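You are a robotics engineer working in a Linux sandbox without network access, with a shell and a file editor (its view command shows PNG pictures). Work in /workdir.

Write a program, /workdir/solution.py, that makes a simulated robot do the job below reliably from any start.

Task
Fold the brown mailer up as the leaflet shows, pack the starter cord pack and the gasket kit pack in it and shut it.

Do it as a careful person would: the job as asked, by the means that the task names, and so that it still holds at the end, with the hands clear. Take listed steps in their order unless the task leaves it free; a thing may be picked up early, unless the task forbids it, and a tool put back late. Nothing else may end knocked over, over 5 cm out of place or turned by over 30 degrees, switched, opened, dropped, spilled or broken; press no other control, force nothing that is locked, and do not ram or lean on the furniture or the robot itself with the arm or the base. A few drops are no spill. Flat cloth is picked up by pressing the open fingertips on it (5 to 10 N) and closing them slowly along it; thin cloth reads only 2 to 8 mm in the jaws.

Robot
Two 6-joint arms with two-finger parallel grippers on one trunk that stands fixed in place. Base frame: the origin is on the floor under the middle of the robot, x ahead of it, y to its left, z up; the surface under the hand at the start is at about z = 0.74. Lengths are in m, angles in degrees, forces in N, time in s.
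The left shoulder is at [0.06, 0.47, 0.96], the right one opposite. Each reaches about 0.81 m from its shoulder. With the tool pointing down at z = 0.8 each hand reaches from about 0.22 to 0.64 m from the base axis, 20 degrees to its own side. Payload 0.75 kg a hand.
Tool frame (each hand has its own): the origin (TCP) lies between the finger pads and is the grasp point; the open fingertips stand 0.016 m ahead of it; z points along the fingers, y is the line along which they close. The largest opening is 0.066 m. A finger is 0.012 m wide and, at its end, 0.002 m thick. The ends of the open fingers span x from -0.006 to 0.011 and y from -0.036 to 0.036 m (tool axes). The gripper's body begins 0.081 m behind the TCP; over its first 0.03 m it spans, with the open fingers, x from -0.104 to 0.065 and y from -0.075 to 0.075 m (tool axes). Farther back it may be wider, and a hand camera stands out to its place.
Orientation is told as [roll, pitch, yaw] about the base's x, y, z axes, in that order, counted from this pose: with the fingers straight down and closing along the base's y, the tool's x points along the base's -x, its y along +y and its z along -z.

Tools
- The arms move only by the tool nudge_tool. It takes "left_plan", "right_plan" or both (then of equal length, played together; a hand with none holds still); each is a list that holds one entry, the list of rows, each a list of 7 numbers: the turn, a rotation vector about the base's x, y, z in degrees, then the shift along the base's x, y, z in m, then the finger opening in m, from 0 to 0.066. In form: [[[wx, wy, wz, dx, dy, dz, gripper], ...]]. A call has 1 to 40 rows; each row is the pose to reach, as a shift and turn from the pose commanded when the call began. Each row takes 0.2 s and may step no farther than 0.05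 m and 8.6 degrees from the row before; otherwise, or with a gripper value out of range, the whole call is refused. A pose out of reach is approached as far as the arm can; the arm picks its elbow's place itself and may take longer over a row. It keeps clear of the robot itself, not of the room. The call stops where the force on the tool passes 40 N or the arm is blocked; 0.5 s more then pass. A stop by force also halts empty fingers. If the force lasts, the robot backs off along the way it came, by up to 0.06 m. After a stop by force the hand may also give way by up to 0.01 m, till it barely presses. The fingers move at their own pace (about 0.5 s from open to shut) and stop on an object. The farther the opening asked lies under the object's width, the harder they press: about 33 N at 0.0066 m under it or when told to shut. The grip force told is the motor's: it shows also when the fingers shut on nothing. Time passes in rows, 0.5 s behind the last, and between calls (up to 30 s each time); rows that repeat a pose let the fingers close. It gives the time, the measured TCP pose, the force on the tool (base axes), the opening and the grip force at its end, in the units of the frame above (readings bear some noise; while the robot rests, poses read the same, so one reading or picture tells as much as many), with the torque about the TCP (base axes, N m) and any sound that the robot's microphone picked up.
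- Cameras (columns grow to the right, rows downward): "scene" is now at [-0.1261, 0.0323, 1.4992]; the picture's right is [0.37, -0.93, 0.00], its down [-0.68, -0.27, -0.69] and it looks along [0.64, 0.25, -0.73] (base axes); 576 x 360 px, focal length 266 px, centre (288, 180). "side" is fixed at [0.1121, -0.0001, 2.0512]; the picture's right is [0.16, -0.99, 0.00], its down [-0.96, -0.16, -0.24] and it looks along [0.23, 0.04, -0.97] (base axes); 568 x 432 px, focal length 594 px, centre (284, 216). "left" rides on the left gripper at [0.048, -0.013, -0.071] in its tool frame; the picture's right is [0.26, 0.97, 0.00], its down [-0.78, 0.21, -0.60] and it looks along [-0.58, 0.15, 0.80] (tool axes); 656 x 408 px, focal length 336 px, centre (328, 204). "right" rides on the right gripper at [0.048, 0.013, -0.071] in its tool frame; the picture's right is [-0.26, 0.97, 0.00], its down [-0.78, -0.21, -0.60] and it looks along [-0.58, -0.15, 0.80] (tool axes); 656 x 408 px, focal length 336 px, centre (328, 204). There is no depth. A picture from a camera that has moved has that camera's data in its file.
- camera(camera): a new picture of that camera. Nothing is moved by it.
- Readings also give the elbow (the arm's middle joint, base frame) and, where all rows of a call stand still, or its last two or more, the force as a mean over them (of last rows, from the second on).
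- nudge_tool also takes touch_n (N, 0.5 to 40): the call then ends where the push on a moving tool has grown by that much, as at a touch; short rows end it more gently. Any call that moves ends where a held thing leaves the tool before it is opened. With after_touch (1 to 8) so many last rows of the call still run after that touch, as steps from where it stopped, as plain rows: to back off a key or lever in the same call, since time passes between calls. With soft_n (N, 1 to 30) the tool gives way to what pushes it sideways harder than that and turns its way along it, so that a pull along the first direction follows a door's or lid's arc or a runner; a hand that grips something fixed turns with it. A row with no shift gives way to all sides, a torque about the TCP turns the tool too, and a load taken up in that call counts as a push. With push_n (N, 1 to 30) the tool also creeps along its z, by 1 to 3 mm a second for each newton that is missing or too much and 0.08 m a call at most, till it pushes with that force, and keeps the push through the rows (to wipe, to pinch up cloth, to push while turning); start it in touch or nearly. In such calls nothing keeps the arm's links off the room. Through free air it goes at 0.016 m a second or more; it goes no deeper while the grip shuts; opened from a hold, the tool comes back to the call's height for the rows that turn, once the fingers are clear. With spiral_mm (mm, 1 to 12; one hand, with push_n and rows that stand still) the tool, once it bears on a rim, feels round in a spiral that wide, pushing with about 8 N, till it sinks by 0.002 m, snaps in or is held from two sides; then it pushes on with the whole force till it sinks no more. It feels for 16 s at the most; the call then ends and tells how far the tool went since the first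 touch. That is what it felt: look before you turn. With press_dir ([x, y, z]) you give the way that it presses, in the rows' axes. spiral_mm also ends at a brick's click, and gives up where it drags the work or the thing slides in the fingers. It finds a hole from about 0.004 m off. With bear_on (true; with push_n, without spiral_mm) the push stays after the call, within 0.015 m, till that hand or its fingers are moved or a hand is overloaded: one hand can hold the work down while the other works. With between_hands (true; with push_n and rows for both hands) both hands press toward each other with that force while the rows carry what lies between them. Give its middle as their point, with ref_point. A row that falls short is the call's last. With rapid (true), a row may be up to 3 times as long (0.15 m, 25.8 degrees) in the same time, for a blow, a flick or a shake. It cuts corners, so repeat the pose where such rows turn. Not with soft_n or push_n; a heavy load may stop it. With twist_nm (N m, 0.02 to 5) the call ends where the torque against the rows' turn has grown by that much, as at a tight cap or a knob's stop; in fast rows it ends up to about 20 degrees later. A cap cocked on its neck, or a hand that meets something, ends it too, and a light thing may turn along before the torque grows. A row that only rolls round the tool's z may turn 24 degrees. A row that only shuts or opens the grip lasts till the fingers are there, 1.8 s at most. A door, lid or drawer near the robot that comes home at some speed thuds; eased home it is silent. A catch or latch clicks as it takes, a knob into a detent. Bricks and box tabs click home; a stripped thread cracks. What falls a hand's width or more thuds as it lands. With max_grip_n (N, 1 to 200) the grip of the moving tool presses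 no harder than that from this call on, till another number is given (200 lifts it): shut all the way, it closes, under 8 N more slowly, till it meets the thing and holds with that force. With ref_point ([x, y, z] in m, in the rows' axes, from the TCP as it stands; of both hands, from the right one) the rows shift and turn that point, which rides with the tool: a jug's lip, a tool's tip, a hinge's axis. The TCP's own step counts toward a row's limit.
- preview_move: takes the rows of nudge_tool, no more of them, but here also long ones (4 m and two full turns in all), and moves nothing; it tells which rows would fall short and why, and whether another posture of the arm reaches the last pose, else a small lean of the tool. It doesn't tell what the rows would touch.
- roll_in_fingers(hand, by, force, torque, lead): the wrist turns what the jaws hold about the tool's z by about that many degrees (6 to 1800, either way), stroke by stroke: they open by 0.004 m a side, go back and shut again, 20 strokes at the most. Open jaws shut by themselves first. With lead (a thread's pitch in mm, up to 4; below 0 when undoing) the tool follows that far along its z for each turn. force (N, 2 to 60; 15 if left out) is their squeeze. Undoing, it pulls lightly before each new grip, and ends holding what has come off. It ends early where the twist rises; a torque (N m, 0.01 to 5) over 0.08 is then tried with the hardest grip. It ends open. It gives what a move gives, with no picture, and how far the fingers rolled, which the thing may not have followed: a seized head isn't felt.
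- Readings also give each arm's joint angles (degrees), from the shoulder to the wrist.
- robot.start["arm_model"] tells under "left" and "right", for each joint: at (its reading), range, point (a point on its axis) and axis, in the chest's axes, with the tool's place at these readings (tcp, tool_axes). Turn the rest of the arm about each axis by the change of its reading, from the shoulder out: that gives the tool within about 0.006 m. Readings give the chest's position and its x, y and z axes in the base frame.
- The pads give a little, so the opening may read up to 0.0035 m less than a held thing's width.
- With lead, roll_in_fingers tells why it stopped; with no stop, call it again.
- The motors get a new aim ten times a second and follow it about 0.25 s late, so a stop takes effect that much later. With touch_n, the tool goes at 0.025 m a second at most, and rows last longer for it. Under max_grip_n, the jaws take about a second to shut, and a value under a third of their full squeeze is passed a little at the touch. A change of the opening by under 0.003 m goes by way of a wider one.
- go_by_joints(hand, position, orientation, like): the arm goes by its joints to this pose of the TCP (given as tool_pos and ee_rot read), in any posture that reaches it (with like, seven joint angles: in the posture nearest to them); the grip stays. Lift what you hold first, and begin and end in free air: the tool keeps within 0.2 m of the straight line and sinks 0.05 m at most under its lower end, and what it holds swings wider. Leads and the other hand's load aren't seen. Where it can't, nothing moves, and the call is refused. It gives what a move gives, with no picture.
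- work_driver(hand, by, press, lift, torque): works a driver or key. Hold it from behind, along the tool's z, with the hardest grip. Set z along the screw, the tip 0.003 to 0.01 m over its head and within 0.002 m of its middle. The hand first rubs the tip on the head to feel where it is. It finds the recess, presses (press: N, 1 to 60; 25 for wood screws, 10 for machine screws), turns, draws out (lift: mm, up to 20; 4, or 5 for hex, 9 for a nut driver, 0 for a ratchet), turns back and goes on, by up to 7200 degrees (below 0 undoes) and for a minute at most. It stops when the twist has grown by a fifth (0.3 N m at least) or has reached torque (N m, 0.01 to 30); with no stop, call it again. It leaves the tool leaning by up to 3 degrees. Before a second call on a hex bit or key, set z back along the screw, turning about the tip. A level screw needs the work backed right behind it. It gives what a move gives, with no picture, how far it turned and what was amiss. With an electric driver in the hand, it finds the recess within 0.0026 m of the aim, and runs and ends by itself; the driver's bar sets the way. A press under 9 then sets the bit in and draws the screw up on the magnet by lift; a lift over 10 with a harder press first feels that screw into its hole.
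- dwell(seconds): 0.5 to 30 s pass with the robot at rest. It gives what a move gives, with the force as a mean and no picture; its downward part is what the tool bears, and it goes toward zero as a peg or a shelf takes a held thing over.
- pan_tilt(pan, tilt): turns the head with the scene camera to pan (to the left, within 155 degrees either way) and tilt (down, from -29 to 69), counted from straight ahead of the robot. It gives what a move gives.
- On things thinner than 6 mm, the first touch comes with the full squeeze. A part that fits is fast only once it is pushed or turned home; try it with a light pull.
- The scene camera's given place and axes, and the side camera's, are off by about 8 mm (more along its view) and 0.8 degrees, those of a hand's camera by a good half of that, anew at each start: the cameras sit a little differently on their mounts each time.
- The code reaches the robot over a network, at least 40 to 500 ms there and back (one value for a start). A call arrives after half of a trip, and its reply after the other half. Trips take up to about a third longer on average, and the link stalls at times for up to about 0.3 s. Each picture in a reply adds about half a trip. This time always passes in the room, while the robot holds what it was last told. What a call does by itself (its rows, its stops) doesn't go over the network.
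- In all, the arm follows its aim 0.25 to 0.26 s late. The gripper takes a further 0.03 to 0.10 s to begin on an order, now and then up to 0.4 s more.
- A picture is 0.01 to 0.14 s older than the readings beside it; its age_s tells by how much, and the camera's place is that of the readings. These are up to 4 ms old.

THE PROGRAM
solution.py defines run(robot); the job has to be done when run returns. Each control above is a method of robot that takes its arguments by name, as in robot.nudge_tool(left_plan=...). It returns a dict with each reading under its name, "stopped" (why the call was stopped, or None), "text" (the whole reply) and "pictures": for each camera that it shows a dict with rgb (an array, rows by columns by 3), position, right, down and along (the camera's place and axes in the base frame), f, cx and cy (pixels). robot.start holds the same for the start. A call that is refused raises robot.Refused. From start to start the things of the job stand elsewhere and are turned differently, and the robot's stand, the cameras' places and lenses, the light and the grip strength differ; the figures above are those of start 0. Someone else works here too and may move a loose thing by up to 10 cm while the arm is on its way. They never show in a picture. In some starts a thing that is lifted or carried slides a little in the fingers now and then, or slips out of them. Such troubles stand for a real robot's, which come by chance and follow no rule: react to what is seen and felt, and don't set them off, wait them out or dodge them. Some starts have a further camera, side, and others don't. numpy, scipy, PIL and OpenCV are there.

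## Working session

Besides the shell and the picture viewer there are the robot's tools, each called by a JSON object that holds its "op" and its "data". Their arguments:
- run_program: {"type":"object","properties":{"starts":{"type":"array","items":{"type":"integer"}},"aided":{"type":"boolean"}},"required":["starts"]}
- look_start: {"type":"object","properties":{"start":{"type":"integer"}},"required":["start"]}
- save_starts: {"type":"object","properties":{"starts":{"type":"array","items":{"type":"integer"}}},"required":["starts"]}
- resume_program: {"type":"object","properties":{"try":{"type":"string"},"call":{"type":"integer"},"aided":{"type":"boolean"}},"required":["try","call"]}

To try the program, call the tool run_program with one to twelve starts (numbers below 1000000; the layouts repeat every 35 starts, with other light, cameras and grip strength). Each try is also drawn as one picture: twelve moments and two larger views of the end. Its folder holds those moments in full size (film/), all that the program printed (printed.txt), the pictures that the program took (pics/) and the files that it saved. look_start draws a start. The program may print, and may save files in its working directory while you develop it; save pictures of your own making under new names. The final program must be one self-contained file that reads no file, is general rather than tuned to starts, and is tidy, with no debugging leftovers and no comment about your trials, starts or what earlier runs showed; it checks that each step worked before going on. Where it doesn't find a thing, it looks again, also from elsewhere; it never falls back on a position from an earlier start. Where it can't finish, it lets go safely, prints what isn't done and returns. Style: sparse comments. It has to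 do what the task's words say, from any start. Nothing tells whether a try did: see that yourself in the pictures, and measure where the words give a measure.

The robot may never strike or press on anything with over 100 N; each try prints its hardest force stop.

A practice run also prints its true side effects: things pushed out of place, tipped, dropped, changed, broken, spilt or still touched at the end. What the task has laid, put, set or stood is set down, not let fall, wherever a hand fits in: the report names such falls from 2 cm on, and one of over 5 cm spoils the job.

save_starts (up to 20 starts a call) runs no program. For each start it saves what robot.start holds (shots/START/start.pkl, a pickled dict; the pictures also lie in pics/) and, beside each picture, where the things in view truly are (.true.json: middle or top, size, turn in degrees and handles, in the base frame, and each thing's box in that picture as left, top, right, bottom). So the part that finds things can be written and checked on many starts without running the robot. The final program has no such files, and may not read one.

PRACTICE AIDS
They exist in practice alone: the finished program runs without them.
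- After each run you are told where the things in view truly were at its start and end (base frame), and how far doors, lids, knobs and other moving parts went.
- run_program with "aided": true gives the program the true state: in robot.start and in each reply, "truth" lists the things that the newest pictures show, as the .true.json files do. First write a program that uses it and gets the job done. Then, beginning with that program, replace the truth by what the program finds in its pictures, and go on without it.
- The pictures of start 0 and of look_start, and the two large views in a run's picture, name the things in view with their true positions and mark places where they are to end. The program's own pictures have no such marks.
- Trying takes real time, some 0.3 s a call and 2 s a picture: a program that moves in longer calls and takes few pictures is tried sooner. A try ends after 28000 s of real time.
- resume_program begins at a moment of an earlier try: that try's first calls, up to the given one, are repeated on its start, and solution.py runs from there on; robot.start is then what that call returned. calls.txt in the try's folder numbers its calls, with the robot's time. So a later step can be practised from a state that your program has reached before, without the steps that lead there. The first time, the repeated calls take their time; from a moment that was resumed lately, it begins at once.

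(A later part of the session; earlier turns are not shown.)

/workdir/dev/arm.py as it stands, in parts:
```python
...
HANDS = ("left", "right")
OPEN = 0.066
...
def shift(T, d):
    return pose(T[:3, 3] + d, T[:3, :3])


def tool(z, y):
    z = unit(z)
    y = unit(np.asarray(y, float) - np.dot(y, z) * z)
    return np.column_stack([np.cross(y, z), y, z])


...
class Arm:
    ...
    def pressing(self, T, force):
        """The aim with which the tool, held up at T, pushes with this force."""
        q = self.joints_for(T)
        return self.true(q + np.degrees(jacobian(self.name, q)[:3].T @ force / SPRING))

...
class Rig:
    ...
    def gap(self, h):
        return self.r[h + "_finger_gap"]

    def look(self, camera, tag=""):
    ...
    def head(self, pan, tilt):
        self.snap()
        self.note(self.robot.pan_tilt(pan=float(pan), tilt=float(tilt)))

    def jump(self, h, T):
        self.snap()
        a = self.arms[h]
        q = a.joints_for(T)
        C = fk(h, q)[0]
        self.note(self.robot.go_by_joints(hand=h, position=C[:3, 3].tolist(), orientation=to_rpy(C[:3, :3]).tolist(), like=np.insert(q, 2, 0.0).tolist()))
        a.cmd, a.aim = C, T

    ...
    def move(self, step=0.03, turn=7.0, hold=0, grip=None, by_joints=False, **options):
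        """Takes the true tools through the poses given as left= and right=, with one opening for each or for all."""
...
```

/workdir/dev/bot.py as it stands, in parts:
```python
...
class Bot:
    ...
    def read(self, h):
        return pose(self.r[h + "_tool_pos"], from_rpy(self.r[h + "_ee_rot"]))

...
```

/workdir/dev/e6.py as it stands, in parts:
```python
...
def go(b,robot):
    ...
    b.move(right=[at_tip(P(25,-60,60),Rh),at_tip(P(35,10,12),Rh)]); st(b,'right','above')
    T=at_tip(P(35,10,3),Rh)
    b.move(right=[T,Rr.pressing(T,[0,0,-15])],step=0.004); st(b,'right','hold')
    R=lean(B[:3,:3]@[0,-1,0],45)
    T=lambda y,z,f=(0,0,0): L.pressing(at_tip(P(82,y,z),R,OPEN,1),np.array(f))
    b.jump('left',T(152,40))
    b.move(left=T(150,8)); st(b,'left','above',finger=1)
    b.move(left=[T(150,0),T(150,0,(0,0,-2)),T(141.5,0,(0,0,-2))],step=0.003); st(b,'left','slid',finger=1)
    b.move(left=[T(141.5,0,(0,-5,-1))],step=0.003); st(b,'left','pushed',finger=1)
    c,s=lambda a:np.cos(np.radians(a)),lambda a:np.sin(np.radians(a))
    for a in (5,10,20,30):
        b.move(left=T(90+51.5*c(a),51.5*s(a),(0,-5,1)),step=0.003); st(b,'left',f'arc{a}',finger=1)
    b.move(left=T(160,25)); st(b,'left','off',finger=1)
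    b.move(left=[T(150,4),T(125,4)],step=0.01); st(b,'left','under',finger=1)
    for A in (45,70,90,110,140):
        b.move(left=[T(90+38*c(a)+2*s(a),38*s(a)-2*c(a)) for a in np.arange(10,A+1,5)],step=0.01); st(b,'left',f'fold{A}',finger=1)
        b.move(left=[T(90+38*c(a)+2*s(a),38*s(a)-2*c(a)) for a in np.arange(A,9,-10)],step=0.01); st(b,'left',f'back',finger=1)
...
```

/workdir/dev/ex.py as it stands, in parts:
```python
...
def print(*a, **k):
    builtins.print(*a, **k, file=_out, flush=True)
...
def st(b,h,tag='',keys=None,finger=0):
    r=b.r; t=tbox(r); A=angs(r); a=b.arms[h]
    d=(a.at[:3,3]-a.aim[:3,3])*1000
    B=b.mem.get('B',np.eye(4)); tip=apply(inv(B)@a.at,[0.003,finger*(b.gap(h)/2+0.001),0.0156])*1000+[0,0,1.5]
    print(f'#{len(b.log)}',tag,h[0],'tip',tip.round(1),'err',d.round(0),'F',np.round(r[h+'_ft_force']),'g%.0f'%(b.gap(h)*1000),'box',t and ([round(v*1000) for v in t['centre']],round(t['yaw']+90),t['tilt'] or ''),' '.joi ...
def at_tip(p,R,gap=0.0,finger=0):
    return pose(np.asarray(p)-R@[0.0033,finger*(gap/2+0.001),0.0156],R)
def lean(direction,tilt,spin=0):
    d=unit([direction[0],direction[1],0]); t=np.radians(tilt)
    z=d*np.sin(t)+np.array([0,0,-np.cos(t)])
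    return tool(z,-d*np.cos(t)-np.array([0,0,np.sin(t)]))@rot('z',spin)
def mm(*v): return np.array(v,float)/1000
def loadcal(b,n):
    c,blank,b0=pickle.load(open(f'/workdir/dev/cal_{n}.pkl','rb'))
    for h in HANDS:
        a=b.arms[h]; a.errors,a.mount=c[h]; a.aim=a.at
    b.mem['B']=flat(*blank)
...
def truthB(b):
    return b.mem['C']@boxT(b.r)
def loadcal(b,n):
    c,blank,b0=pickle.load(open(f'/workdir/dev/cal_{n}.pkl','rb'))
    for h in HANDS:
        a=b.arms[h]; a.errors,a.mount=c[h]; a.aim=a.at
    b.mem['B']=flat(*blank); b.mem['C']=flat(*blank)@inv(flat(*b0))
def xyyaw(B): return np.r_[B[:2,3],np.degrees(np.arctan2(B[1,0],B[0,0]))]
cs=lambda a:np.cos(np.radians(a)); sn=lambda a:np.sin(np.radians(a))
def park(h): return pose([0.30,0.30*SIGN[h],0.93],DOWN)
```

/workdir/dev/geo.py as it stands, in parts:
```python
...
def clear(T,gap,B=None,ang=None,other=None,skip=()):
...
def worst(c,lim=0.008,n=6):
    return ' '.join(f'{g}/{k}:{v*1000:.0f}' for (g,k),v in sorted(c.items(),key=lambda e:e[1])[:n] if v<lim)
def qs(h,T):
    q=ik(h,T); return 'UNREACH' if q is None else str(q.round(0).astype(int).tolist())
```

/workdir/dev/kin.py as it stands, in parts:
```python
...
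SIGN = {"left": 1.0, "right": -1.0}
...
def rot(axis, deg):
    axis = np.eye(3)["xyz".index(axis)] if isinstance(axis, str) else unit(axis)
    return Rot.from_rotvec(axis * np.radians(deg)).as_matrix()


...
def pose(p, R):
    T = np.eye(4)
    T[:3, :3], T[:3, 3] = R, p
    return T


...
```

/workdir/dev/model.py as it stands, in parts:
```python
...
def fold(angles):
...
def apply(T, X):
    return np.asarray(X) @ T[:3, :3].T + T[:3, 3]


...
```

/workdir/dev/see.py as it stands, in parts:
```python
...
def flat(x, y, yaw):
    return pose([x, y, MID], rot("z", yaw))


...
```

```bash
cd /workdir/dev; cat see.py arm.py
```

```text
from scipy.ndimage import map_coordinates
from scipy.optimize import least_squares

TABLE = 0.74
MID = TABLE + THICK / 2
MOUNT = {h: pose([0.048, -0.0128 * s, -0.0712 - 0.0008 * s], Rot.from_matrix(
    [[0.256 * s, -0.7757, -0.5769], [0.9667, 0.2054 * s, 0.1527 * s], [0, -0.5968, 0.8024]]).as_matrix()) for h, s in SIGN.items()}
FINGER = np.array([[16.5, 19.6, -25], [8.2, 2.4, 15.6], [8.2, 0, 15.6], [-1.5, 0, 15.6], [-21.5, 5.5, -40]]) / 1000
RIM_X, RIM_N, RIM_K = rim_points()
RIM_X[:, 2] = THICK / 2


def flat(x, y, yaw):
    return pose([x, y, MID], rot("z", yaw))


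def untwist(T):
    return np.r_[Rot.from_matrix(T[:3, :3]).as_rotvec(), T[:3, 3]]


class View:
    def __init__(self, pic):
        self.f, self.c = pic["f"], np.array([pic["cx"], pic["cy"]]) - 0.5
        self.told = pose(pic["position"], Rot.from_matrix(np.column_stack([pic["right"], pic["down"], pic["along"]])).as_matrix())
        self.rgb = cv2.GaussianBlur(np.asarray(pic["rgb"], np.float32), (0, 0), 0.7)
        self.grey = self.rgb.mean(2)
        self.tan = self.rgb[..., 0] - self.rgb[..., 2]
        self.hidden = np.zeros(self.grey.shape, np.uint8)

    def project(self, Y):
        return Y[..., :2] / np.maximum(Y[..., 2:], 1e-3) * self.f + self.c

    def rays(self, uv):
        return np.column_stack([(uv - self.c) / self.f, np.ones(len(uv))])

    def clear(self, uv, margin=4):
        H, W = self.grey.shape
        ok = (uv[:, 0] > margin) & (uv[:, 0] < W - margin) & (uv[:, 1] > margin) & (uv[:, 1] < H - margin)
        ok[ok] = self.hidden[uv[ok, 1].astype(int), uv[ok, 0].astype(int)] == 0
        return ok

    def edges(self, image, Y, along, reach):
        """Where the image falls most steeply across the projected edges: points, normals, heights."""
        uv = self.project(Y)
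        d = self.project(Y + 1e-4 * along) - uv
        n = np.column_stack([-d[:, 1], d[:, 0]]) / (np.linalg.norm(d, axis=1)[:, None] + 1e-12)
        s = np.arange(-reach - 2, reach + 2.01, 0.5)
        Q = uv[:, None] + s[None, :, None] * n[:, None]
        profile = map_coordinates(image, [Q[..., 1], Q[..., 0]], order=1, mode="nearest")
        fall, s = profile[:, :-4] - profile[:, 4:], s[2:-2]
        i, j = np.arange(len(Y)), (fall * np.exp(-0.5 * (s / reach) ** 2)).argmax(1).clip(2, len(s) - 3)
        w = np.stack([np.maximum(fall[i, j + k] - 0.5 * fall[i, j], 0) for k in range(-2, 3)], 1) + 1e-9
        return uv + (s[j] + 0.5 * (w @ np.arange(-2, 3)) / w.sum(1))[:, None] * n, n, fall[i, j]

    def settle(self, M, X, found, n, scale, prior, start=None):
        """The pose M (camera from thing) that lays the points X on the found edges."""
        for _ in range(4):
            Y = apply(M, X)
            r = ((found - self.project(Y)) * n).sum(1)
            g = np.column_stack([n, -(n * Y[:, :2]).sum(1) / Y[:, 2]]) * self.f / Y[:, 2:]
            J = np.hstack([np.cross(Y, g), g])
            w = 1 / (1 + (r / scale) ** 2)
            info = J.T @ (J * w[:, None])
            pull = 0 if start is None else prior * untwist(start @ inv(M))
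            M = twist(np.linalg.solve(info + np.diag(prior), J.T @ (w * r) + pull)) @ M
        return M, r, info


def finger_edges(gap):
    X, D = [], []
    for s in (1, -1):
        V = (FINGER + [0, gap / 2, 0]) * [1, s, 1]
        for a, b, n in ((0, 1, 24), (2, 3, 8), (3, 4, 24)):
            X.append(V[a] + ((np.arange(n) + 0.5) / n)[:, None] * (V[b] - V[a]))
            D.append(np.tile(s * unit(V[b] - V[a]), (n, 1)))
    return np.vstack(X), np.vstack(D)


def find_mount(hand, views, gap):
    """The hand camera's true place in the tool frame, from the outline of the open fingers."""
    X, D = finger_edges(gap)
    v, dark = views[0], -np.mean([v.grey for v in views], 0)
    start, best = inv(MOUNT[hand]), (-1, None)
    for dx, dy, dz in [(0, 0, 0)] + [0.007 * s * e for e in np.eye(3) for s in (1, -1)]:
        M = pose([dx, dy, dz], np.eye(3)) @ start
        for reach in (40, 25, 12, 6, 3):
            found, n, height = v.edges(dark, apply(M, X), D @ M[:3, :3].T, reach)
            ok = (height > 12) & (found[:, 0] > 4) & (found[:, 0] < dark.shape[1] - 4) & (found[:, 1] < dark.shape[0] - 4)
            M, r, _ = v.settle(M, X[ok], found[ok], n[ok], 0.25 * reach, np.array([2e4] * 3 + [3e4] * 3), start)
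        if (np.abs(r) < 1).sum() > best[0]:
            best = ((np.abs(r) < 1).sum(), M)
    return inv(best[1]), best[0] / len(X)


def finger_hull(gap, s):
    pts = [(8.2, 0, 16), (8.2, 2.4, 16), (-1.5, 0, 16), (-1.5, 2.4, 16), (26, 5, -40), (19, 21, -30), (22, 24, -40),
           (-21.5, 5, -40), (-16, 24, -40), (31, 6, -52), (31, 25, -52), (-26, 6, -52), (-26, 25, -52)]
    return (np.array(pts) / 1000 + [0, gap / 2, 0]) * [1, s, 1]


def hide_fingers(view, mount, gap):
    for s in (1, -1):
        uv = view.project(apply(inv(mount), finger_hull(gap, s)))
        cv2.fillConvexPoly(view.hidden, cv2.convexHull(np.clip(uv, -2e4, 2e4).astype(np.int32)), 1)
    view.hidden = cv2.dilate(view.hidden, np.ones((9, 9), np.uint8))


def fit_flat(view, M, reaches=(12, 6, 4, 3)):
    """Refines M (camera from flat blank) on the blank's rim; gives M, its information and the share of the rim that fits."""
    along, floor = np.cross([0, 0, 1], RIM_N), 0.18 * np.percentile(view.tan, 97)
    for reach in reaches:
        Y = apply(M, RIM_X)
        seen = (Y[:, 2] > 0.03) & view.clear(view.project(Y))
        if seen.sum() < 20:
            return M, np.zeros((6, 6)), 0.0, 0
        found, n, height = view.edges(view.tan, Y[seen], along[seen] @ M[:3, :3].T, reach)
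        ok = (height > floor) & view.clear(found)
        M, r, info = view.settle(M, RIM_X[seen][ok], found[ok], n[ok], 0.2 * reach, np.array([1e3] * 3 + [1e4] * 3))
    good = int((np.abs(r) < 1.5).sum())
    return M, info, good / seen.sum(), good
import pickle
HANDS = ("left", "right")
OPEN = 0.066
STICK = np.array([0.15, 1.02, 0.48, 0.17, 0.24, 0.21])
SPRING = np.array([130, 265, 227, 35, 37, 10.4])
LIMITS = np.array([(-170, 170), (-100, 68), (20, 175), (-170, 170), (8, 122), (-172, 172)])


class Failed(Exception):
    pass


def between(A, B, t):
    turn = Rot.from_matrix(B[:3, :3] @ A[:3, :3].T).as_rotvec()
    return pose(A[:3, 3] + t * (B[:3, 3] - A[:3, 3]), Rot.from_rotvec(t * turn).as_matrix() @ A[:3, :3])


def apart(A, B):
    return np.linalg.norm(B[:3, 3] - A[:3, 3]), np.degrees(Rot.from_matrix(B[:3, :3] @ A[:3, :3].T).magnitude())


def shift(T, d):
    return pose(T[:3, 3] + d, T[:3, :3])


def tool(z, y):
    z = unit(z)
    y = unit(np.asarray(y, float) - np.dot(y, z) * z)
    return np.column_stack([np.cross(y, z), y, z])


def sag(q):
    """Degrees by which gravity bends the shoulder and the elbow beyond their command."""
    up, fore = np.sin(np.radians([q[1] + KINK, q[1] + q[2]]))
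    return np.array([0, 0.38 + 0.95 * up + 0.35 * fore, 0.33 * fore, -0.15, 0, 0])


class Arm:
    """One arm: its calibration, and the command that the robot holds for it."""

    def __init__(self, name):
        self.name, self.sign = name, SIGN[name]
        self.errors = np.zeros(12)
        self.mount = MOUNT[name]
        self.stick, self.bias = STICK.copy(), np.zeros(6)
        self.grip = OPEN
        self.cmd = self.aim = self.q = None

    def stand(self, errors=None):
        e, c = self.errors if errors is None else errors, shoulder(self.name)
        R = Rot.from_rotvec(e[6:9]).as_matrix()
        return pose(c - R @ c + e[9:12], R)

    def true(self, q, errors=None):
        e = self.errors if errors is None else errors
        return self.stand(e) @ fk(self.name, q + e[:6])[0]

    def joints_for(self, T):
        q = ik(self.name, inv(self.stand()) @ T)
        return None if q is None else q - self.errors[:6]

    def reaches(self, T):
        q = self.joints_for(T)
        return q is not None and bool(np.all((q > LIMITS[:, 0]) & (q < LIMITS[:, 1])))

    def pressing(self, T, force):
        """The aim with which the tool, held up at T, pushes with this force."""
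        q = self.joints_for(T)
        return self.true(q + np.degrees(jacobian(self.name, q)[:3].T @ force / SPRING))

    @property
    def at(self):
        return self.true(self.q)


class Rig:
    def __init__(self, robot):
        self.robot = robot
        self.arms = {h: Arm(h) for h in HANDS}
        self.mem = {}
        self.log = []
        self.note(robot.start)
        for h, a in self.arms.items():
            a.cmd, a.aim = self.told(h), a.at
        self.log = []
        if self.r["time"] > 0:
            import glob
            n, k = map(int, open("/workdir/dev/resume.txt").read().split()[:2])
            L = [pickle.load(open(f, "rb"))[:k] for f in glob.glob(f"/workdir/runs/{n:03d}_*/lite.pkl")]
            self.log = L[0]
            arms, self.mem = pickle.loads(self.log[-1]["state"])
            for h in HANDS:
                self.arms[h].__dict__.update(arms[h], q=self.arms[h].q)
            print("resumed", n, k, self.r["time"], self.log[-1]["time"])

    def snap(self):
        if self.log:
            self.log[-1]["state"] = pickle.dumps(({h: a.__dict__ for h, a in self.arms.items()}, self.mem))

    def save(self):
        self.snap()
        pickle.dump(self.log, open("log.pkl", "wb"))
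        pickle.dump([{k: v for k, v in e.items() if k not in ("pictures", "cam")} for e in self.log], open("lite.pkl", "wb"))

    def told(self, h):
        return pose(self.r[h + "_tool_pos"], from_rpy(self.r[h + "_ee_rot"]))

    def note(self, reply):
        self.r = reply
        self.log.append(dict(reply))
        for h, a in self.arms.items():
            read, q = np.delete(reply[h + "_joint angles"], 2), ik(h, self.told(h))
            a.q = q if q is not None and np.abs(q - read).max() < 0.7 else read
        return reply

    def gap(self, h):
        return self.r[h + "_finger_gap"]

    def look(self, camera, tag=""):
        self.snap()
        r = self.robot.camera(camera=camera)
        self.log.append(dict(self.r, **{k: v for k, v in r.items() if k in ("pictures", "truth")}, tag=tag, cam=camera, time=self.r["time"] + 1e-3))
        self.r = dict(self.r, truth=r.get("truth"))
        view = View(r["pictures"][camera])
        if camera in HANDS:
            hide_fingers(view, self.arms[camera].mount, self.gap(camera))
        return view

    def head(self, pan, tilt):
        self.snap()
        self.note(self.robot.pan_tilt(pan=float(pan), tilt=float(tilt)))

    def jump(self, h, T):
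        self.snap()
        a = self.arms[h]
        q = a.joints_for(T)
        C = fk(h, q)[0]
        self.note(self.robot.go_by_joints(hand=h, position=C[:3, 3].tolist(), orientation=to_rpy(C[:3, :3]).tolist(), like=np.insert(q, 2, 0.0).tolist()))
        a.cmd, a.aim = C, T

    def commands(self, h, poses):
        """The poses to command so that the true tool follows the given ones in spite of friction and sag."""
        a, out = self.arms[h], []
        last, way = a.q, np.zeros(6)
        for T in poses:
            q = a.joints_for(T)
            if q is None:
                raise Failed(f"the {h} hand can't reach {np.round(T[:3, 3], 3)}")
            way = np.clip(way + (q - last) / 0.06, -1, 1)
            last = q
            out.append(fk(h, q + way * a.stick - sag(q) - a.bias)[0])
        return out

    def move(self, step=0.03, turn=7.0, hold=0, grip=None, by_joints=False, **options):
        """Takes the true tools through the poses given as left= and right=, with one opening for each or for all."""
        ways = {h: options.pop(h) for h in HANDS if h in options}
        ways = {h: [w] if isinstance(w, np.ndarray) else list(w) for h, w in ways.items()}
        count = len(next(iter(ways.values())))
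        poses, gaps = {h: [self.arms[h].aim] for h in ways}, {h: [self.arms[h].grip] for h in ways}
        for k in range(count):
            ends = {h: (poses[h][-1], w[k]) for h, w in ways.items()}
            n = max(1, int(np.ceil(max(max(d / step, t / turn) for d, t in (apart(*e) for e in ends.values())) - 1e-6)))
            for h, (A, B) in ends.items():
                a, parts = self.arms[h], (np.arange(n) + 1) / n
                if by_joints:
                    qa, qb = a.joints_for(A), a.joints_for(B)
                    poses[h] += [a.true(qa + (qb - qa) * t) for t in parts]
                else:
                    poses[h] += [between(A, B, t) for t in parts]
                g = (grip or {}).get(h, a.grip)
                gaps[h] += [g] * n if np.isscalar(g) else list(gaps[h][-1] + (g[k] - gaps[h][-1]) * parts)
        poses, gaps = ({h: p[1:] + p[-1:] * hold for h, p in d.items()} for d in (poses, gaps))
        wanted = {h: [self.arms[h].cmd] + self.commands(h, p) for h, p in poses.items()}
        rows = []
        for i in range(len(next(iter(poses.values())))):
            n = int(max(max(d / 0.049, t / 8.4) for d, t in (apart(c[i], c[i + 1]) for c in wanted.values()))) + 1
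            rows += [{h: (between(c[i], c[i + 1], (k + 1) / n), poses[h][i], gaps[h][i]) for h, c in wanted.items()} for k in range(n)]
        for i in range(0, len(rows), 40):
            if self.send(rows[i:i + 40], options):
                return self.r["stopped"]

    def send(self, rows, options):
        self.snap()
        plans = {}
        for h in rows[0]:
            C = self.arms[h].cmd
            plans[h + "_plan"] = [[[*np.degrees(Rot.from_matrix(T[:3, :3] @ C[:3, :3].T).as_rotvec()).tolist(),
                                    *(T[:3, 3] - C[:3, 3]).tolist(), float(np.clip(g, 0, OPEN))] for T, _, g in (r[h] for r in rows)]]
        stopped = self.note(self.robot.nudge_tool(**plans, **options))["stopped"]
        if stopped:
            print("STOP", stopped)
        for h in rows[0]:
            a = self.arms[h]
            a.cmd, a.aim, a.grip = (self.told(h), a.at, a.grip) if stopped else rows[-1][h]
        return stopped


def calibrate(arms, sights, blank):
    """Fits each arm's joint offsets and stand, and the blank's place, to sights of (hand, joints, M, information)."""
    spread = np.r_[3, 2, 3, 8, 3, 5, [0.006] * 3, [0.005] * 3]
    slack = np.diag([0.0012] * 3 + [0.0004] * 3) ** 2
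    roots = [np.linalg.cholesky(np.linalg.inv(np.linalg.inv(info + 1e-3 * np.eye(6)) + slack)).T for _, _, _, info in sights]

    def misses(x):
        B = flat(*x[24:])
        return [L @ untwist(M @ inv(B) @ arms[h].true(q, x[12 * HANDS.index(h):][:12]) @ arms[h].mount) for (h, q, M, _), L in zip(sights, roots)]

    def cost(x):
        return np.concatenate([m / (1 + m @ m / 40) ** 0.25 for m in misses(x)] + [x[:24] / np.tile(spread, 2), (x[24:] - blank) / [0.05, 0.05, 10]])

    x = least_squares(cost, np.r_[arms["left"].errors, arms["right"].errors, blank], x_scale=np.r_[spread, spread, 0.01, 0.01, 2]).x
    for i, h in enumerate(HANDS):
        arms[h].errors = x[12 * i:12 * i + 12]
    return x[24:], np.array([np.linalg.norm(m) for m in misses(x)])
```

```bash
cd /workdir/dev; cat ex.py geo.py lib.py an.py build.sh; cat e8.py e9.py
```

```text
import builtins
_out = open('out.txt', 'w')
def print(*a, **k):
    builtins.print(*a, **k, file=_out, flush=True)
SHORT = {'front wall':'front','back wall':'back','lid':'lid','tuck flap':'tuck'}
for _s,_S in (('left','L'),('right','R')):
    SHORT.update({_s+' front ear':'fear'+_S,_s+' back ear':'bear'+_S,_s+' outer wall':'outer'+_S,_s+' wall top':'top'+_S,_s+' inner wall':'inner'+_S,_s+' lid wing':'wing'+_S})
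def angs(r):
    return {SHORT.get(t['name'][13:],t['name']):t['now'] for t in r.get('truth') or [] if 'now' in t}
def tbox(r):
    t=[t for t in r.get('truth') or [] if t['name']=='brown mailer']
    return t[0] if t else None
def boxT(r):
    t=tbox(r); return pose([*t['centre'][:2],0.7415],rot('z',t['yaw']+90))
def st(b,h,tag='',keys=None,finger=0):
    r=b.r; t=tbox(r); A=angs(r); a=b.arms[h]
    d=(a.at[:3,3]-a.aim[:3,3])*1000
    B=b.mem.get('B',np.eye(4)); tip=apply(inv(B)@a.at,[0.003,finger*(b.gap(h)/2+0.001),0.0156])*1000+[0,0,1.5]
    print(f'#{len(b.log)}',tag,h[0],'tip',tip.round(1),'err',d.round(0),'F',np.round(r[h+'_ft_force']),'g%.0f'%(b.gap(h)*1000),'box',t and ([round(v*1000) for v in t['centre']],round(t['yaw']+90),t['tilt'] or ''),' '.join(f'{k}={v:.0f}' for k,v in sorted(A.items()) if abs(v)>0.7 and (keys is None or k in keys)), r.get('sound') or '')
def at_tip(p,R,gap=0.0,finger=0):
    return pose(np.asarray(p)-R@[0.0033,finger*(gap/2+0.001),0.0156],R)
def lean(direction,tilt,spin=0):
    d=unit([direction[0],direction[1],0]); t=np.radians(tilt)
    z=d*np.sin(t)+np.array([0,0,-np.cos(t)])
    return tool(z,-d*np.cos(t)-np.array([0,0,np.sin(t)]))@rot('z',spin)
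def mm(*v): return np.array(v,float)/1000
def loadcal(b,n):
    c,blank,b0=pickle.load(open(f'/workdir/dev/cal_{n}.pkl','rb'))
    for h in HANDS:
        a=b.arms[h]; a.errors,a.mount=c[h]; a.aim=a.at
    b.mem['B']=flat(*blank)
np.set_printoptions(suppress=True,linewidth=200)
def run(robot):
    b = Rig(robot)
    try: go(b,robot)
    finally: b.save()
def truthB(b):
    return b.mem['C']@boxT(b.r)
def loadcal(b,n):
    c,blank,b0=pickle.load(open(f'/workdir/dev/cal_{n}.pkl','rb'))
    for h in HANDS:
        a=b.arms[h]; a.errors,a.mount=c[h]; a.aim=a.at
    b.mem['B']=flat(*blank); b.mem['C']=flat(*blank)@inv(flat(*b0))
def xyyaw(B): return np.r_[B[:2,3],np.degrees(np.arctan2(B[1,0],B[0,0]))]
cs=lambda a:np.cos(np.radians(a)); sn=lambda a:np.sin(np.radians(a))
def park(h): return pose([0.30,0.30*SIGN[h],0.93],DOWN)
# dev only: clearance of gripper against the box
from scipy.spatial import ConvexHull
def surf(V,d=0.003):
    V=np.array(V,float); out=[]
    for t in ConvexHull(V).simplices:
        a,b,c=V[t]; n=int(max(np.linalg.norm(b-a),np.linalg.norm(c-a),np.linalg.norm(c-b))/d)+1
        i,j=np.meshgrid(np.arange(n+1),np.arange(n+1)); k=i+j<=n
        out.append(a+np.outer(i[k]/n,b-a)+np.outer(j[k]/n,c-a))
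    P=np.vstack(out); _,u=np.unique(np.round(P/d*1.2),axis=0,return_index=True)
    return np.vstack([P[u],V])
def cub(x,y,z): return [(a/1000,b/1000,c/1000) for a in x for b in y for c in z]
_F=np.array([(8.2,0,15.6),(8.2,2.4,15.6),(-1.5,0,15.6),(-1.5,2.4,15.6),(26,4,-40),(16.5,19.6,-25),(22,24,-40),(-21.5,4,-40),(-12,19.6,-25),(-16,24,-40),(31,6,-62),(31,25,-62),(-26,6,-62),(-26,25,-62)])/1000
FPTS=surf(_F,0.002)
PARTS={'body':surf(cub((-28,28),(-78,78),(-109,-71)),.005),'d405':surf(cub((-106,-56),(-22,22),(-128,-82))+cub((-30,-25),(-22,22),(-135,-105)),.005),
       'cam':surf(cub((28,65),(-25,25),(-100,-65)),.005),'wrist':surf([(0.034*np.cos(a),0.034*np.sin(a),z) for a in np.arange(8)*np.pi/4 for z in (-.109,-.23)],.008)}
def gripper(gap):
    return dict(PARTS,**{'f+':FPTS+[0,gap/2,0],'f-':(FPTS+[0,gap/2,0])*[1,-1,1]})
_H={k:ConvexHull(p[3][:,:2]).equations for k,p in PANELS.items()}
def panel_dist(k,Y):
    s=(Y[:,:2]@_H[k][:,:2].T+_H[k][:,2]).max(1); z=np.abs(Y[:,2])-0.0015
    return np.where((s<0)&(z<0),np.maximum(s,z),np.hypot(np.maximum(s,0),np.maximum(z,0)))
def clear(T,gap,B=None,ang=None,other=None,skip=()):
    out={}; G={k:apply(T,v) for k,v in gripper(gap).items()}
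    for g,X in G.items():
        out[g,'table']=X[:,2].min()-TABLE
        out[g,'plate']=np.hypot(np.maximum(X[:,0]-0.17,0),np.maximum(abs(X[:,2]-0.823)-0.012,0)).min()
        if B is not None:
            for k,F in fold(ang).items():
                if k not in skip: out[g,k]=panel_dist(k,apply(inv(B@F),X)).min()
    if other is not None:
        from scipy.spatial import cKDTree
        O=cKDTree(apply(other[0],np.vstack(list(gripper(other[1]).values()))))
        for g,X in G.items(): out[g,'other']=O.query(X[::3])[0].min()
    return out
def worst(c,lim=0.008,n=6):
    return ' '.join(f'{g}/{k}:{v*1000:.0f}' for (g,k),v in sorted(c.items(),key=lambda e:e[1])[:n] if v<lim)
def qs(h,T):
    q=ik(h,T); return 'UNREACH' if q is None else str(q.round(0).astype(int).tolist())
import sys,os
os.chdir('/workdir/dev')
for _f in ('kin.py','model.py','see.py','arm.py','geo.py'): exec(open(_f).read())
exec(open('ex.py').read().replace("open('out.txt', 'w')","sys.stdout"))
import pickle,cv2,sys,glob
from kin import *
np.set_printoptions(precision=4,suppress=True,linewidth=160)
def load(n):
    d=sorted(glob.glob(f'/workdir/runs/{n:03d}_*'))[0] if isinstance(n,int) else n
    return pickle.load(open(d+'/log.pkl','rb'))
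def campose(p): return pose(p['position'],np.column_stack([p['right'],p['down'],p['along']]))
def proj(p,C,X):
    Y=(X-C[:3,3])@C[:3,:3]
    return Y[...,:2]/Y[...,2:]*p['f']+[p['cx']-0.5,p['cy']-0.5]
def rectify(p,C,B,s=2.0,z=0.0015,xr=(-140,300),yr=(-240,240)):
    xs=np.arange(xr[1],xr[0],-1/s)/1000; ys=np.arange(yr[1],yr[0],-1/s)/1000
    X,Y=np.meshgrid(xs,ys,indexing='ij')
    P=np.stack([X,Y,0*X+z],-1)@B[:3,:3].T+B[:3,3]
    uv=proj(p,C,P).astype(np.float32)
    return cv2.remap(p['rgb'][:,:,::-1].copy(),uv[...,0],uv[...,1],cv2.INTER_CUBIC)
#!/bin/bash
cd /workdir/dev; cat "$@" > ../solution.py; python3 -m py_compile ../solution.py
def drag(b,B,goal):
    f0=xyyaw(B)
    def T(h,f,z,force=0):
        s=SIGN[h]; R=lean([0.5,-s],18,0 if s>0 else 180)
        return b.arms[h].pressing(at_tip(apply(flat(*f),mm(10,75*s,z-1.5)),R),np.array([0,0,-force]))
    both=lambda L:{h:[T(h,*x) for x in L] for h in HANDS}
    b.move(**both([(f0,60)]),by_joints=True,step=0.045,grip={h:0 for h in HANDS})
    b.move(**both([(f0,15)])); b.move(**both([(f0,3),(f0,3,7)]),step=0.005); st(b,'left','pressed')
    b.move(**both([(f0+(goal-f0)*t,3,7) for t in np.linspace(0,1,7)[1:]]),step=0.01,turn=5); st(b,'left','dragged'); st(b,'right','dragged')
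    b.move(**both([(goal,3),(goal,60)]))
def handle(B,th,ear,swing=35,depth=10,along=100):
    F=B@fold({'back':th,'bearL':ear})['bearL']
    return F@pose(mm(along,141.5-depth,0),tool([-sn(swing),-cs(swing),0],[0,0,1]))
def go(b,robot):
    loadcal(b,4); B=b.mem['B']
    L,Rr=b.arms['left'],b.arms['right']
    b.head(0,55); b.look('side')
    for h in HANDS: b.jump(h,park(h))
    drag(b,B,np.array([0.32,0,25.]))
    B=b.mem['B']=truthB(b); print(xyyaw(B))
    P=lambda x,y,z: apply(B,mm(x,y,z-1.5))
    Rh=lean([0.4,1],15,180)
    b.move(left=shift(handle(B,0,46),[0.02,0.03,0.07]),right=at_tip(P(0,-30,50),Rh),grip={'right':0,'left':OPEN},by_joints=True,step=0.045)
    T=at_tip(P(0,-30,3),Rh)
    b.move(right=shift(T,[0,0,.012])); b.move(right=[T,Rr.pressing(T,[0,0,-13])],step=0.005); st(b,'right','hold')
    R=handle(B,0,46)[:3,:3]
    T=lambda y,z,f=(0,0,0),x=88: L.pressing(at_tip(P(x,y,z),R,OPEN,-1),B[:3,:3]@np.array(f))
    b.move(left=T(153,10)); st(b,'left','above',finger=-1)
    b.move(left=[T(153,2),T(153,2,(0,0,-5)),T(145,2,(0,-3,-5)),T(145,2,(0,-10,-5))],step=0.004); st(b,'left','pushed',finger=-1)
    b.move(left=[T(93+52*cs(a),2+52*sn(a),(0,-7,1)) for a in (5,10,15)],step=0.003); st(b,'left',f'arc',finger=-1)
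    b.move(left=[T(155,14),T(155,2),T(155,2,(0,0,-3)),T(140,2,(0,-2,-3)),T(128,3)],step=0.006); st(b,'left','under',finger=-1)
    H=handle(B,0,46)
    b.move(left=[shift(H,H[:3,1]*0.031)],step=0.008); st(b,'left','raised',finger=-1)
    b.move(left=[H],grip={'left':[0]},step=0.006,hold=3); st(b,'left','gripped'); print(b.gap('left'),b.r['left_grasp_force'])
    b.look('left'); b.look('right')
    if b.gap('left')<0.001: return
    b.move(right=[at_tip(P(0,-30,3),Rh),at_tip(P(0,-30,50),Rh),park('right')],step=0.04)
    b.look('side')
    f0=xyyaw(B); f1=np.array([0.37,0,-10])
    def at(th):
        t=np.clip((th-20)/130,0,1); return flat(*(f0+(f1-f0)*t))
    ear=lambda th: np.interp(th,[0,30,60,90,120,150,172],[46,38,22,0,-22,-35,-44])
    for t0,t1 in ((0,30),(30,60),(60,90),(90,120),(120,150),(150,172)):
        b.move(left=[handle(at(th),th,ear(th)) for th in np.linspace(t0,t1,7)[1:]],step=0.01,turn=6); st(b,'left',f'wall{t1}'); print('   want',xyyaw(at(t1)).round(3),L.q.round())
    b.look('side')
    b.move(left=[handle(at(172),th,ear(th)) for th in np.linspace(172,92,12)[1:]],step=0.01,turn=6); st(b,'left',f'back')
    H=handle(at(172),92,0)
    b.move(left=H,grip={'left':0.03},hold=2); st(b,'left',f'open')
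    b.move(left=shift(H,-0.06*H[:3,2])); st(b,'left',f'off')
    b.look('left'); b.look('side')
def go(b,robot):
    loadcal(b,4); B=b.mem['B']
    L,Rr=b.arms['left'],b.arms['right']
    b.head(0,55); b.look('side')
    for h in HANDS: b.jump(h,park(h))
    P=lambda x,y,z: apply(B,mm(x,y,z-1.5))
    Rh=lean([0.4,1],20,180)
    b.move(left=at_tip(P(85,155,50),lean([0,-1],20),OPEN,1),right=at_tip(P(75,-40,50),Rh),grip={'right':0,'left':OPEN},by_joints=True,step=0.045)
    T=at_tip(P(75,-40,3),Rh)
    b.move(right=shift(T,[0,0,.012])); b.move(right=[T,Rr.pressing(T,[0,0,-14])],step=0.005); st(b,'right','hold')
    for tilt,F in ((8,3),(8,7),(18,3),(18,7),(30,3),(30,7),(45,3),(45,7)):
        B=b.mem['B']=truthB(b)
        R=lean(B[:3,:3]@[0,-1,0],tilt)
        T=lambda y,z,f=(0,0,0),x=82: L.pressing(at_tip(P(x,y,z),R,OPEN,1),B[:3,:3]@np.array(f))
        b.move(left=[T(151,25),T(151,8)],step=0.01)
        b.move(left=[T(151,0.5),T(151,0.5,(0,0,-3)),T(142.5,0.5,(0,-2,-3)),T(142.5,0.5,(0,-F-1,-3))],step=0.004); st(b,'left',f'T{tilt} F{F} pushed',finger=1)
        b.move(left=[T(91+51.5*cs(a),1+51.5*sn(a),(0,-F,1)) for a in (4,8,12,16)],step=0.003); st(b,'left',f'   arc',finger=1)
        b.move(left=[T(155,16),T(155,30),T(132,30),T(132,4),T(132,4,(0,0,-3)),T(132,25)],step=0.012)
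```

View /workdir/start0/pics/000_side.png

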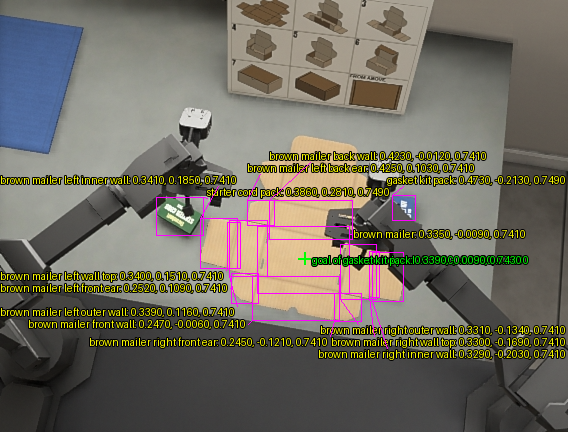

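```bash
cd /workdir; ls; ls runs shots/4 shots/4/pics; cat shots/4/pics/*side.true.json | head -c 5000; cat runs/017_start4/printed.txt | head -40
```

```text
__pycache__
dev
pics
runs
shots
solution.py
start0
runs:
003_start0
004_start0
005_start0
006_start4
007_start4
008_start4
009_start2
009_start4
010_start4
011_start4
012_start4
013_start4
014_start4
015_start4
016_start4
017_start4

shots/4:
pics
start.pkl

shots/4/pics:
000_left.json
000_left.png
000_left.true.json
000_right.json
000_right.png
000_right.true.json
000_scene.json
000_scene.png
000_scene.true.json
000_side.json
000_side.png
000_side.true.json
{"time_s": 0.0, "things": [{"name": "brown mailer", "centre": [0.304, -0.021, 0.741], "size": [0.186, 0.113, 0.003], "yaw": -88.0, "tilt": 0, "foot_top_z": [0.74, 0.743], "box": [268, 174, 339, 253]}, {"name": "starter cord pack", "centre": [0.364, 0.355, 0.749], "size": [0.09, 0.052, 0.019], "yaw": -8.0, "tilt": 0, "foot_top_z": [0.74, 0.759], "box": [186, 302, 218, 342]}, {"name": "brown mailer inside", "top": [0.308, -0.021, 0.743], "size": [0.142, 0.086], "yaw": -88.0}, {"name": "gasket kit pack", "centre": [0.498, -0.245, 0.749], "size": [0.076, 0.05, 0.018], "yaw": 27.0, "tilt": 0, "foot_top_z": [0.74, 0.758], "box": [274, 102, 293, 122]}, {"name": "brown mailer left back ear", "centre": [0.386, 0.097, 0.741], "handles": [[0.381, 0.117, 0.741]], "moves": "turns", "axis": [1.0, 0.04, 0.0], "pivot": [0.389, 0.073, 0.741], "now": 0.0, "shut_open": [90.0, 0.0], "box": [245, 221, 268, 246]}, {"name": "brown mailer left inner wall", "centre": [0.296, 0.173, 0.741], "handles": [[0.295, 0.196, 0.741]], "moves": "turns", "axis": [1.0, 0.04, 0.0], "pivot": [0.297, 0.142, 0.741], "now": 0.0, "shut_open": [90.0, 0.0], "box": [254, 256, 291, 295]}, {"name": "brown mailer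 left wall top", "centre": [0.297, 0.139, 0.741], "moves": "turns", "axis": [1.0, 0.04, 0.0], "pivot": [0.298, 0.135, 0.741], "now": 0.0, "shut_open": [90.0, 0.0], "box": [257, 254, 292, 275]}, {"name": "brown mailer left outer wall", "centre": [0.299, 0.104, 0.741], "moves": "turns", "axis": [1.0, 0.04, 0.0], "pivot": [0.3, 0.072, 0.741], "now": -0.0, "shut_open": [90.0, 0.0], "box": [258, 232, 305, 274]}, {"name": "brown mailer left lid wing", "centre": [0.474, 0.091, 0.741], "handles": [[0.485, 0.115, 0.741]], "moves": "turns", "axis": [1.0, 0.04, 0.0], "pivot": [0.473, 0.068, 0.741], "now": 0.0, "shut_open": [90.0, 0.0], "box": [215, 199, 243, 215]}, {"name": "brown mailer right outer wall", "centre": [0.309, -0.146, 0.741], "moves": "turns", "axis": [-1.0, -0.04, 0.0], "pivot": [0.308, -0.114, 0.741], "now": -0.0, "shut_open": [90.0, 0.0], "box": [303, 155, 350, 194]}, {"name": "brown mailer right front ear", "centre": [0.222, -0.14, 0.741], "handles": [[0.227, -0.159, 0.741]], "moves": "turns", "axis": [-1.0, -0.04, 0.0], "pivot": [0.219, -0.115, 0.741], "now": -0.0, "shut_open": [90.0, 0.0], "box": [339, 181, 362, 206]}, {"name": "brown mailer left front ear", "centre": [0.213, 0.09, 0.741], "handles": [[0.216, 0.11, 0.741]], "moves": "turns", "axis": [1.0, 0.04, 0.0], "pivot": [0.212, 0.065, 0.741], "now": -0.0, "shut_open": [90.0, 0.0], "box": [298, 253, 326, 278]}, {"name": "brown mailer front wall", "centre": [0.217, -0.025, 0.741], "moves": "turns", "axis": [-0.04, 1.0, 0.0], "pivot": [0.248, -0.023, 0.741], "now": 0.0, "shut_open": [90.0, 0.0], "box": [306, 195, 358, 263]}, {"name": "brown mailer back wall", "centre": [0.392, -0.017, 0.741], "moves": "turns", "axis": [0.04, -1.0, 0.0], "pivot": [0.361, -0.019, 0.741], "now": -0.0, "shut_open": [90.0, 0.0], "box":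 [251, 165, 302, 231]}, {"name": "brown mailer right wall top", "centre": [0.311, -0.181, 0.741], "moves": "turns", "axis": [-1.0, -0.04, 0.0], "pivot": [0.311, -0.177, 0.741], "now": 0.0, "shut_open": [90.0, 0.0]}, {"name": "brown mailer right back ear", "centre": [0.396, -0.132, 0.741], "handles": [[0.393, -0.152, 0.741]], "moves": "turns", "axis": [-1.0, -0.04, 0.0], "pivot": [0.397, -0.107, 0.741], "now": 0.0, "shut_open": [90.0, 0.0], "box": [283, 152, 310, 175]}]}
```

```bash
cd /workdir/dev; cat > t16.py <<'E'
from lib import *
def handle(B,th,ear,swing=35,depth=10,along=100):
    F=B@fold({'back':th,'bearL':ear})['bearL']
    return F@pose(mm(along,141.5-depth,0),tool([-sn(swing),-cs(swing),0],[0,0,1]))
ear=lambda th: np.interp(th,[0,30,60,90,120,150,172],[46,38,22,0,-22,-35,-44])
f0=np.array([0.32,0,25.]);f1=np.array([0.37,0,-10])
for sw,dp,al in ((35,10,100),(25,12,92),(20,12,92)):
  print(sw,dp,al)
  for th in (0,30,60,90,120,135,150,172):
    t=np.clip((th-20)/130,0,1); B=flat(*(f0+(f1-f0)*t))
    T=handle(B,th,ear(th),sw,dp,al)
    print(' ',th,qs('left',T),worst(clear(T,0.003,B,{'back':th,'bearL':ear(th)},skip=('bearL',)),0.015))
E
python3 t16.py
```

```text
35 10 100
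  0 [25, 41, 109, 74, 57, 158] body/table:7
  30 [33, 29, 122, 89, 35, 126] 
  60 [34, 30, 125, 113, 35, 68] 
  90 [29, 36, 118, 104, 44, 31] d405/table:5 cam/wingL:14
  120 [29, 37, 108, 83, 42, 11] 
  135 [30, 36, 108, 84, 37, -6] 
  150 [32, 36, 109, 91, 31, -28] 
  172 [39, 34, 119, 142, 27, -91] 
25 12 92
  0 [29, 36, 117, 85, 46, 150] body/table:14 f-/table:15
  30 [37, 28, 128, 120, 30, 100] 
  60 [35, 34, 130, 137, 45, 46] d405/table:-1 d405/innerL:14
  90 [27, 42, 118, 113, 56, 20] d405/table:-24 d405/innerL:11
  120 [25, 43, 103, 84, 54, 7] d405/table:-1
  135 [27, 42, 101, 79, 49, -4] 
  150 [29, 41, 101, 78, 43, -18] 
  172 [35, 36, 113, 107, 28, -60] 
20 12 92
  0 [31, 34, 120, 91, 41, 146] f-/table:15
  30 [40, 28, 131, 136, 31, 86] 
  60 [36, 36, 131, 144, 51, 40] d405/table:-11 d405/innerL:4
  90 [26, 45, 118, 115, 62, 17] d405/table:-35 d405/innerL:5
  120 [24, 46, 100, 84, 60, 7] d405/table:-11 body/innerL:13
  135 [26, 45, 98, 78, 55, -3] d405/table:14 body/innerL:14
  150 [28, 43, 98, 74, 49, -15] 
  172 [33, 37, 109, 93, 32, -49] 
```

```bash
cd /workdir/dev; cat > e10.py <<'E'
def drag(b,B,goal):
    f0=xyyaw(B)
    def T(h,f,z,force=0):
        s=SIGN[h]; R=rot('z',f[2]-(f0[2]+goal[2])/2)@lean([0.5,-s],18,0 if s>0 else 180)
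        return b.arms[h].pressing(at_tip(apply(flat(*f),mm(10,85*s,z-1.5)),R),np.array([0,0,-force]))
    both=lambda L:{h:[T(h,*x) for x in L] for h in HANDS}
    b.move(**both([(f0,60)]),by_joints=True,step=0.045,grip={h:0 for h in HANDS})
    b.move(**both([(f0,15)])); b.move(**both([(f0,3),(f0,3,5)]),step=0.005); st(b,'left','pressed')
    b.move(**both([(f0+(goal-f0)*t,3,5) for t in np.linspace(0,1,7)[1:]]),step=0.01,turn=5); st(b,'left','dragged'); st(b,'right','dragged')
    b.move(**both([(goal,3),(goal,60)]))
def handle(B,th,ear,swing=35,depth=12,along=100):
    F=B@fold({'back':th,'bearL':ear})['bearL']
    return F@pose(mm(along,141.5-depth,0),tool([-sn(swing),-cs(swing),0],[0,0,1]))
def go(b,robot):
    loadcal(b,4); B=b.mem['B']
    L,Rr=b.arms['left'],b.arms['right']
    b.head(0,55); b.look('side')
    for h in HANDS: b.jump(h,park(h))
    drag(b,B,np.array([0.32,0,25.]))
    B=b.mem['B']=truthB(b); print(xyyaw(B))
    P=lambda x,y,z: apply(B,mm(x,y,z-1.5))
    Rh=lean([0.4,1],20,180)
    R=lean(B[:3,:3]@[0,-1,0],8)@rot('z',180)
    T=lambda y,z,f=(0,0,0),x=82: L.pressing(at_tip(P(x,y,z),R,OPEN,-1),B[:3,:3]@np.array(f))
    b.move(left=T(151,50),right=at_tip(P(35,-45,50),Rh),grip={'right':0,'left':OPEN},by_joints=True,step=0.045)
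    H=at_tip(P(35,-45,3),Rh)
    b.move(right=shift(H,[0,0,.012])); b.move(right=[H,Rr.pressing(H,[0,0,-13])],step=0.005); st(b,'right','hold')
    b.move(left=[T(151,25),T(151,8)],step=0.01)
    b.move(left=[T(151,0.5),T(151,0.5,(0,0,-3)),T(142.5,0.5,(0,-2,-3)),T(142.5,0.5,(0,-5,-3))],step=0.004); st(b,'left','pushed',finger=-1)
    b.move(left=[T(91+51.5*cs(a),1+51.5*sn(a),(0,-4,1)) for a in (4,8,12,16,24,32,40)],step=0.003); st(b,'left','arc',finger=-1)
    b.move(left=T(152,38)); st(b,'left','let go',finger=-1)
    H=handle(B,0,46); R=H[:3,:3]
    T=lambda y,z,x=88: at_tip(P(x,y,z),R,OPEN,-1)
    b.move(left=[T(155,40),T(155,6),T(132,5)],step=0.01); st(b,'left','under',finger=-1)
    b.move(left=[shift(H,H[:3,1]*0.031)],step=0.008); st(b,'left','raised',finger=-1)
    b.move(left=[H],grip={'left':[0]},step=0.006,hold=3); st(b,'left','gripped'); print(b.gap('left'),b.r['left_grasp_force'])
    b.look('left'); b.look('right')
    if b.gap('left')<0.001: return
    b.move(right=[at_tip(P(35,-45,3),Rh),at_tip(P(35,-45,50),Rh),park('right')],step=0.04)
    b.look('side')
    f0=xyyaw(B); f1=np.array([0.37,0,-10])
    def at(th):
        t=np.clip((th-20)/130,0,1); return flat(*(f0+(f1-f0)*t))
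    ear=lambda th: np.interp(th,[0,30,60,90,120,150,172],[46,38,22,0,-22,-35,-44])
    for t0,t1 in ((0,30),(30,60),(60,90),(90,120),(120,150),(150,172)):
        s=b.move(left=[handle(at(th),th,ear(th)) for th in np.linspace(t0,t1,7)[1:]],step=0.01,turn=6); st(b,'left',f'wall{t1}'); print('   want',xyyaw(at(t1)).round(3),L.q.round())
        if s: return
    b.look('side')
    b.move(left=[handle(at(172),th,ear(th)) for th in np.linspace(172,92,12)[1:]],step=0.01,turn=6); st(b,'left',f'back')
    H=handle(at(172),92,0)
    b.move(left=H,grip={'left':0.03},hold=2); st(b,'left',f'open')
    b.move(left=shift(H,-0.06*H[:3,2])); st(b,'left',f'off')
    b.look('left'); b.look('side')
E
cat > t17.py <<'E'
from lib import *
B=flat(.32,0,25);P=lambda x,y,z: apply(B,mm(x,y,z-1.5))
H=at_tip(P(35,-45,3),lean([0.4,1],20,180))
for spin,f in ((0,1),(180,-1)):
    R=lean(B[:3,:3]@[0,-1,0],8)@rot('z',spin); T=at_tip(P(82,143,1),R,OPEN,f)
    print(qs('left',T),qs('right',H),worst(clear(T,OPEN,B,{},other=(H,0)),0.04))
E
python3 t17.py
```

```text
[48, 33, 105, 4, 35, 70] [53, 42, 89, 11, 30, 66] f+/bearL:1 f+/table:1 f-/back:7 f-/table:10 f-/bearL:15 f+/outerL:18
[49, 32, 105, 4, 35, -109] [53, 42, 89, 11, 30, 66] f-/bearL:1 f-/table:1 f+/back:7 f+/table:10 f+/bearL:15 f-/outerL:18
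```

```bash
cd /workdir/dev; python3 - <<'E'
s=open('e10.py').read()
s=s.replace("R=lean(B[:3,:3]@[0,-1,0],8)@rot('z',180)","R=lean(B[:3,:3]@[0,-1,0],8)").replace("x=82: L.pressing(at_tip(P(x,y,z),R,OPEN,-1)","x=82: L.pressing(at_tip(P(x,y,z),R,OPEN,1)")
s=s.replace("'pushed',finger=-1","'pushed',finger=1").replace("'arc',finger=-1","'arc',finger=1").replace("'let go',finger=-1","'let go',finger=1")
s=s.replace("b.move(left=T(152,38));","b.move(left=[T(152,38),T(160,70)]);")
s=s.replace("b.move(left=[T(155,40),T(155,6),T(132,5)],step=0.01)","b.move(left=T(170,50),by_joints=True); b.move(left=[T(155,6),T(132,5)],step=0.01)")
open('e10.py','w').write(s)
E
./build.sh kin.py model.py see.py arm.py ex.py e10.py
```

```text
(no output)
```

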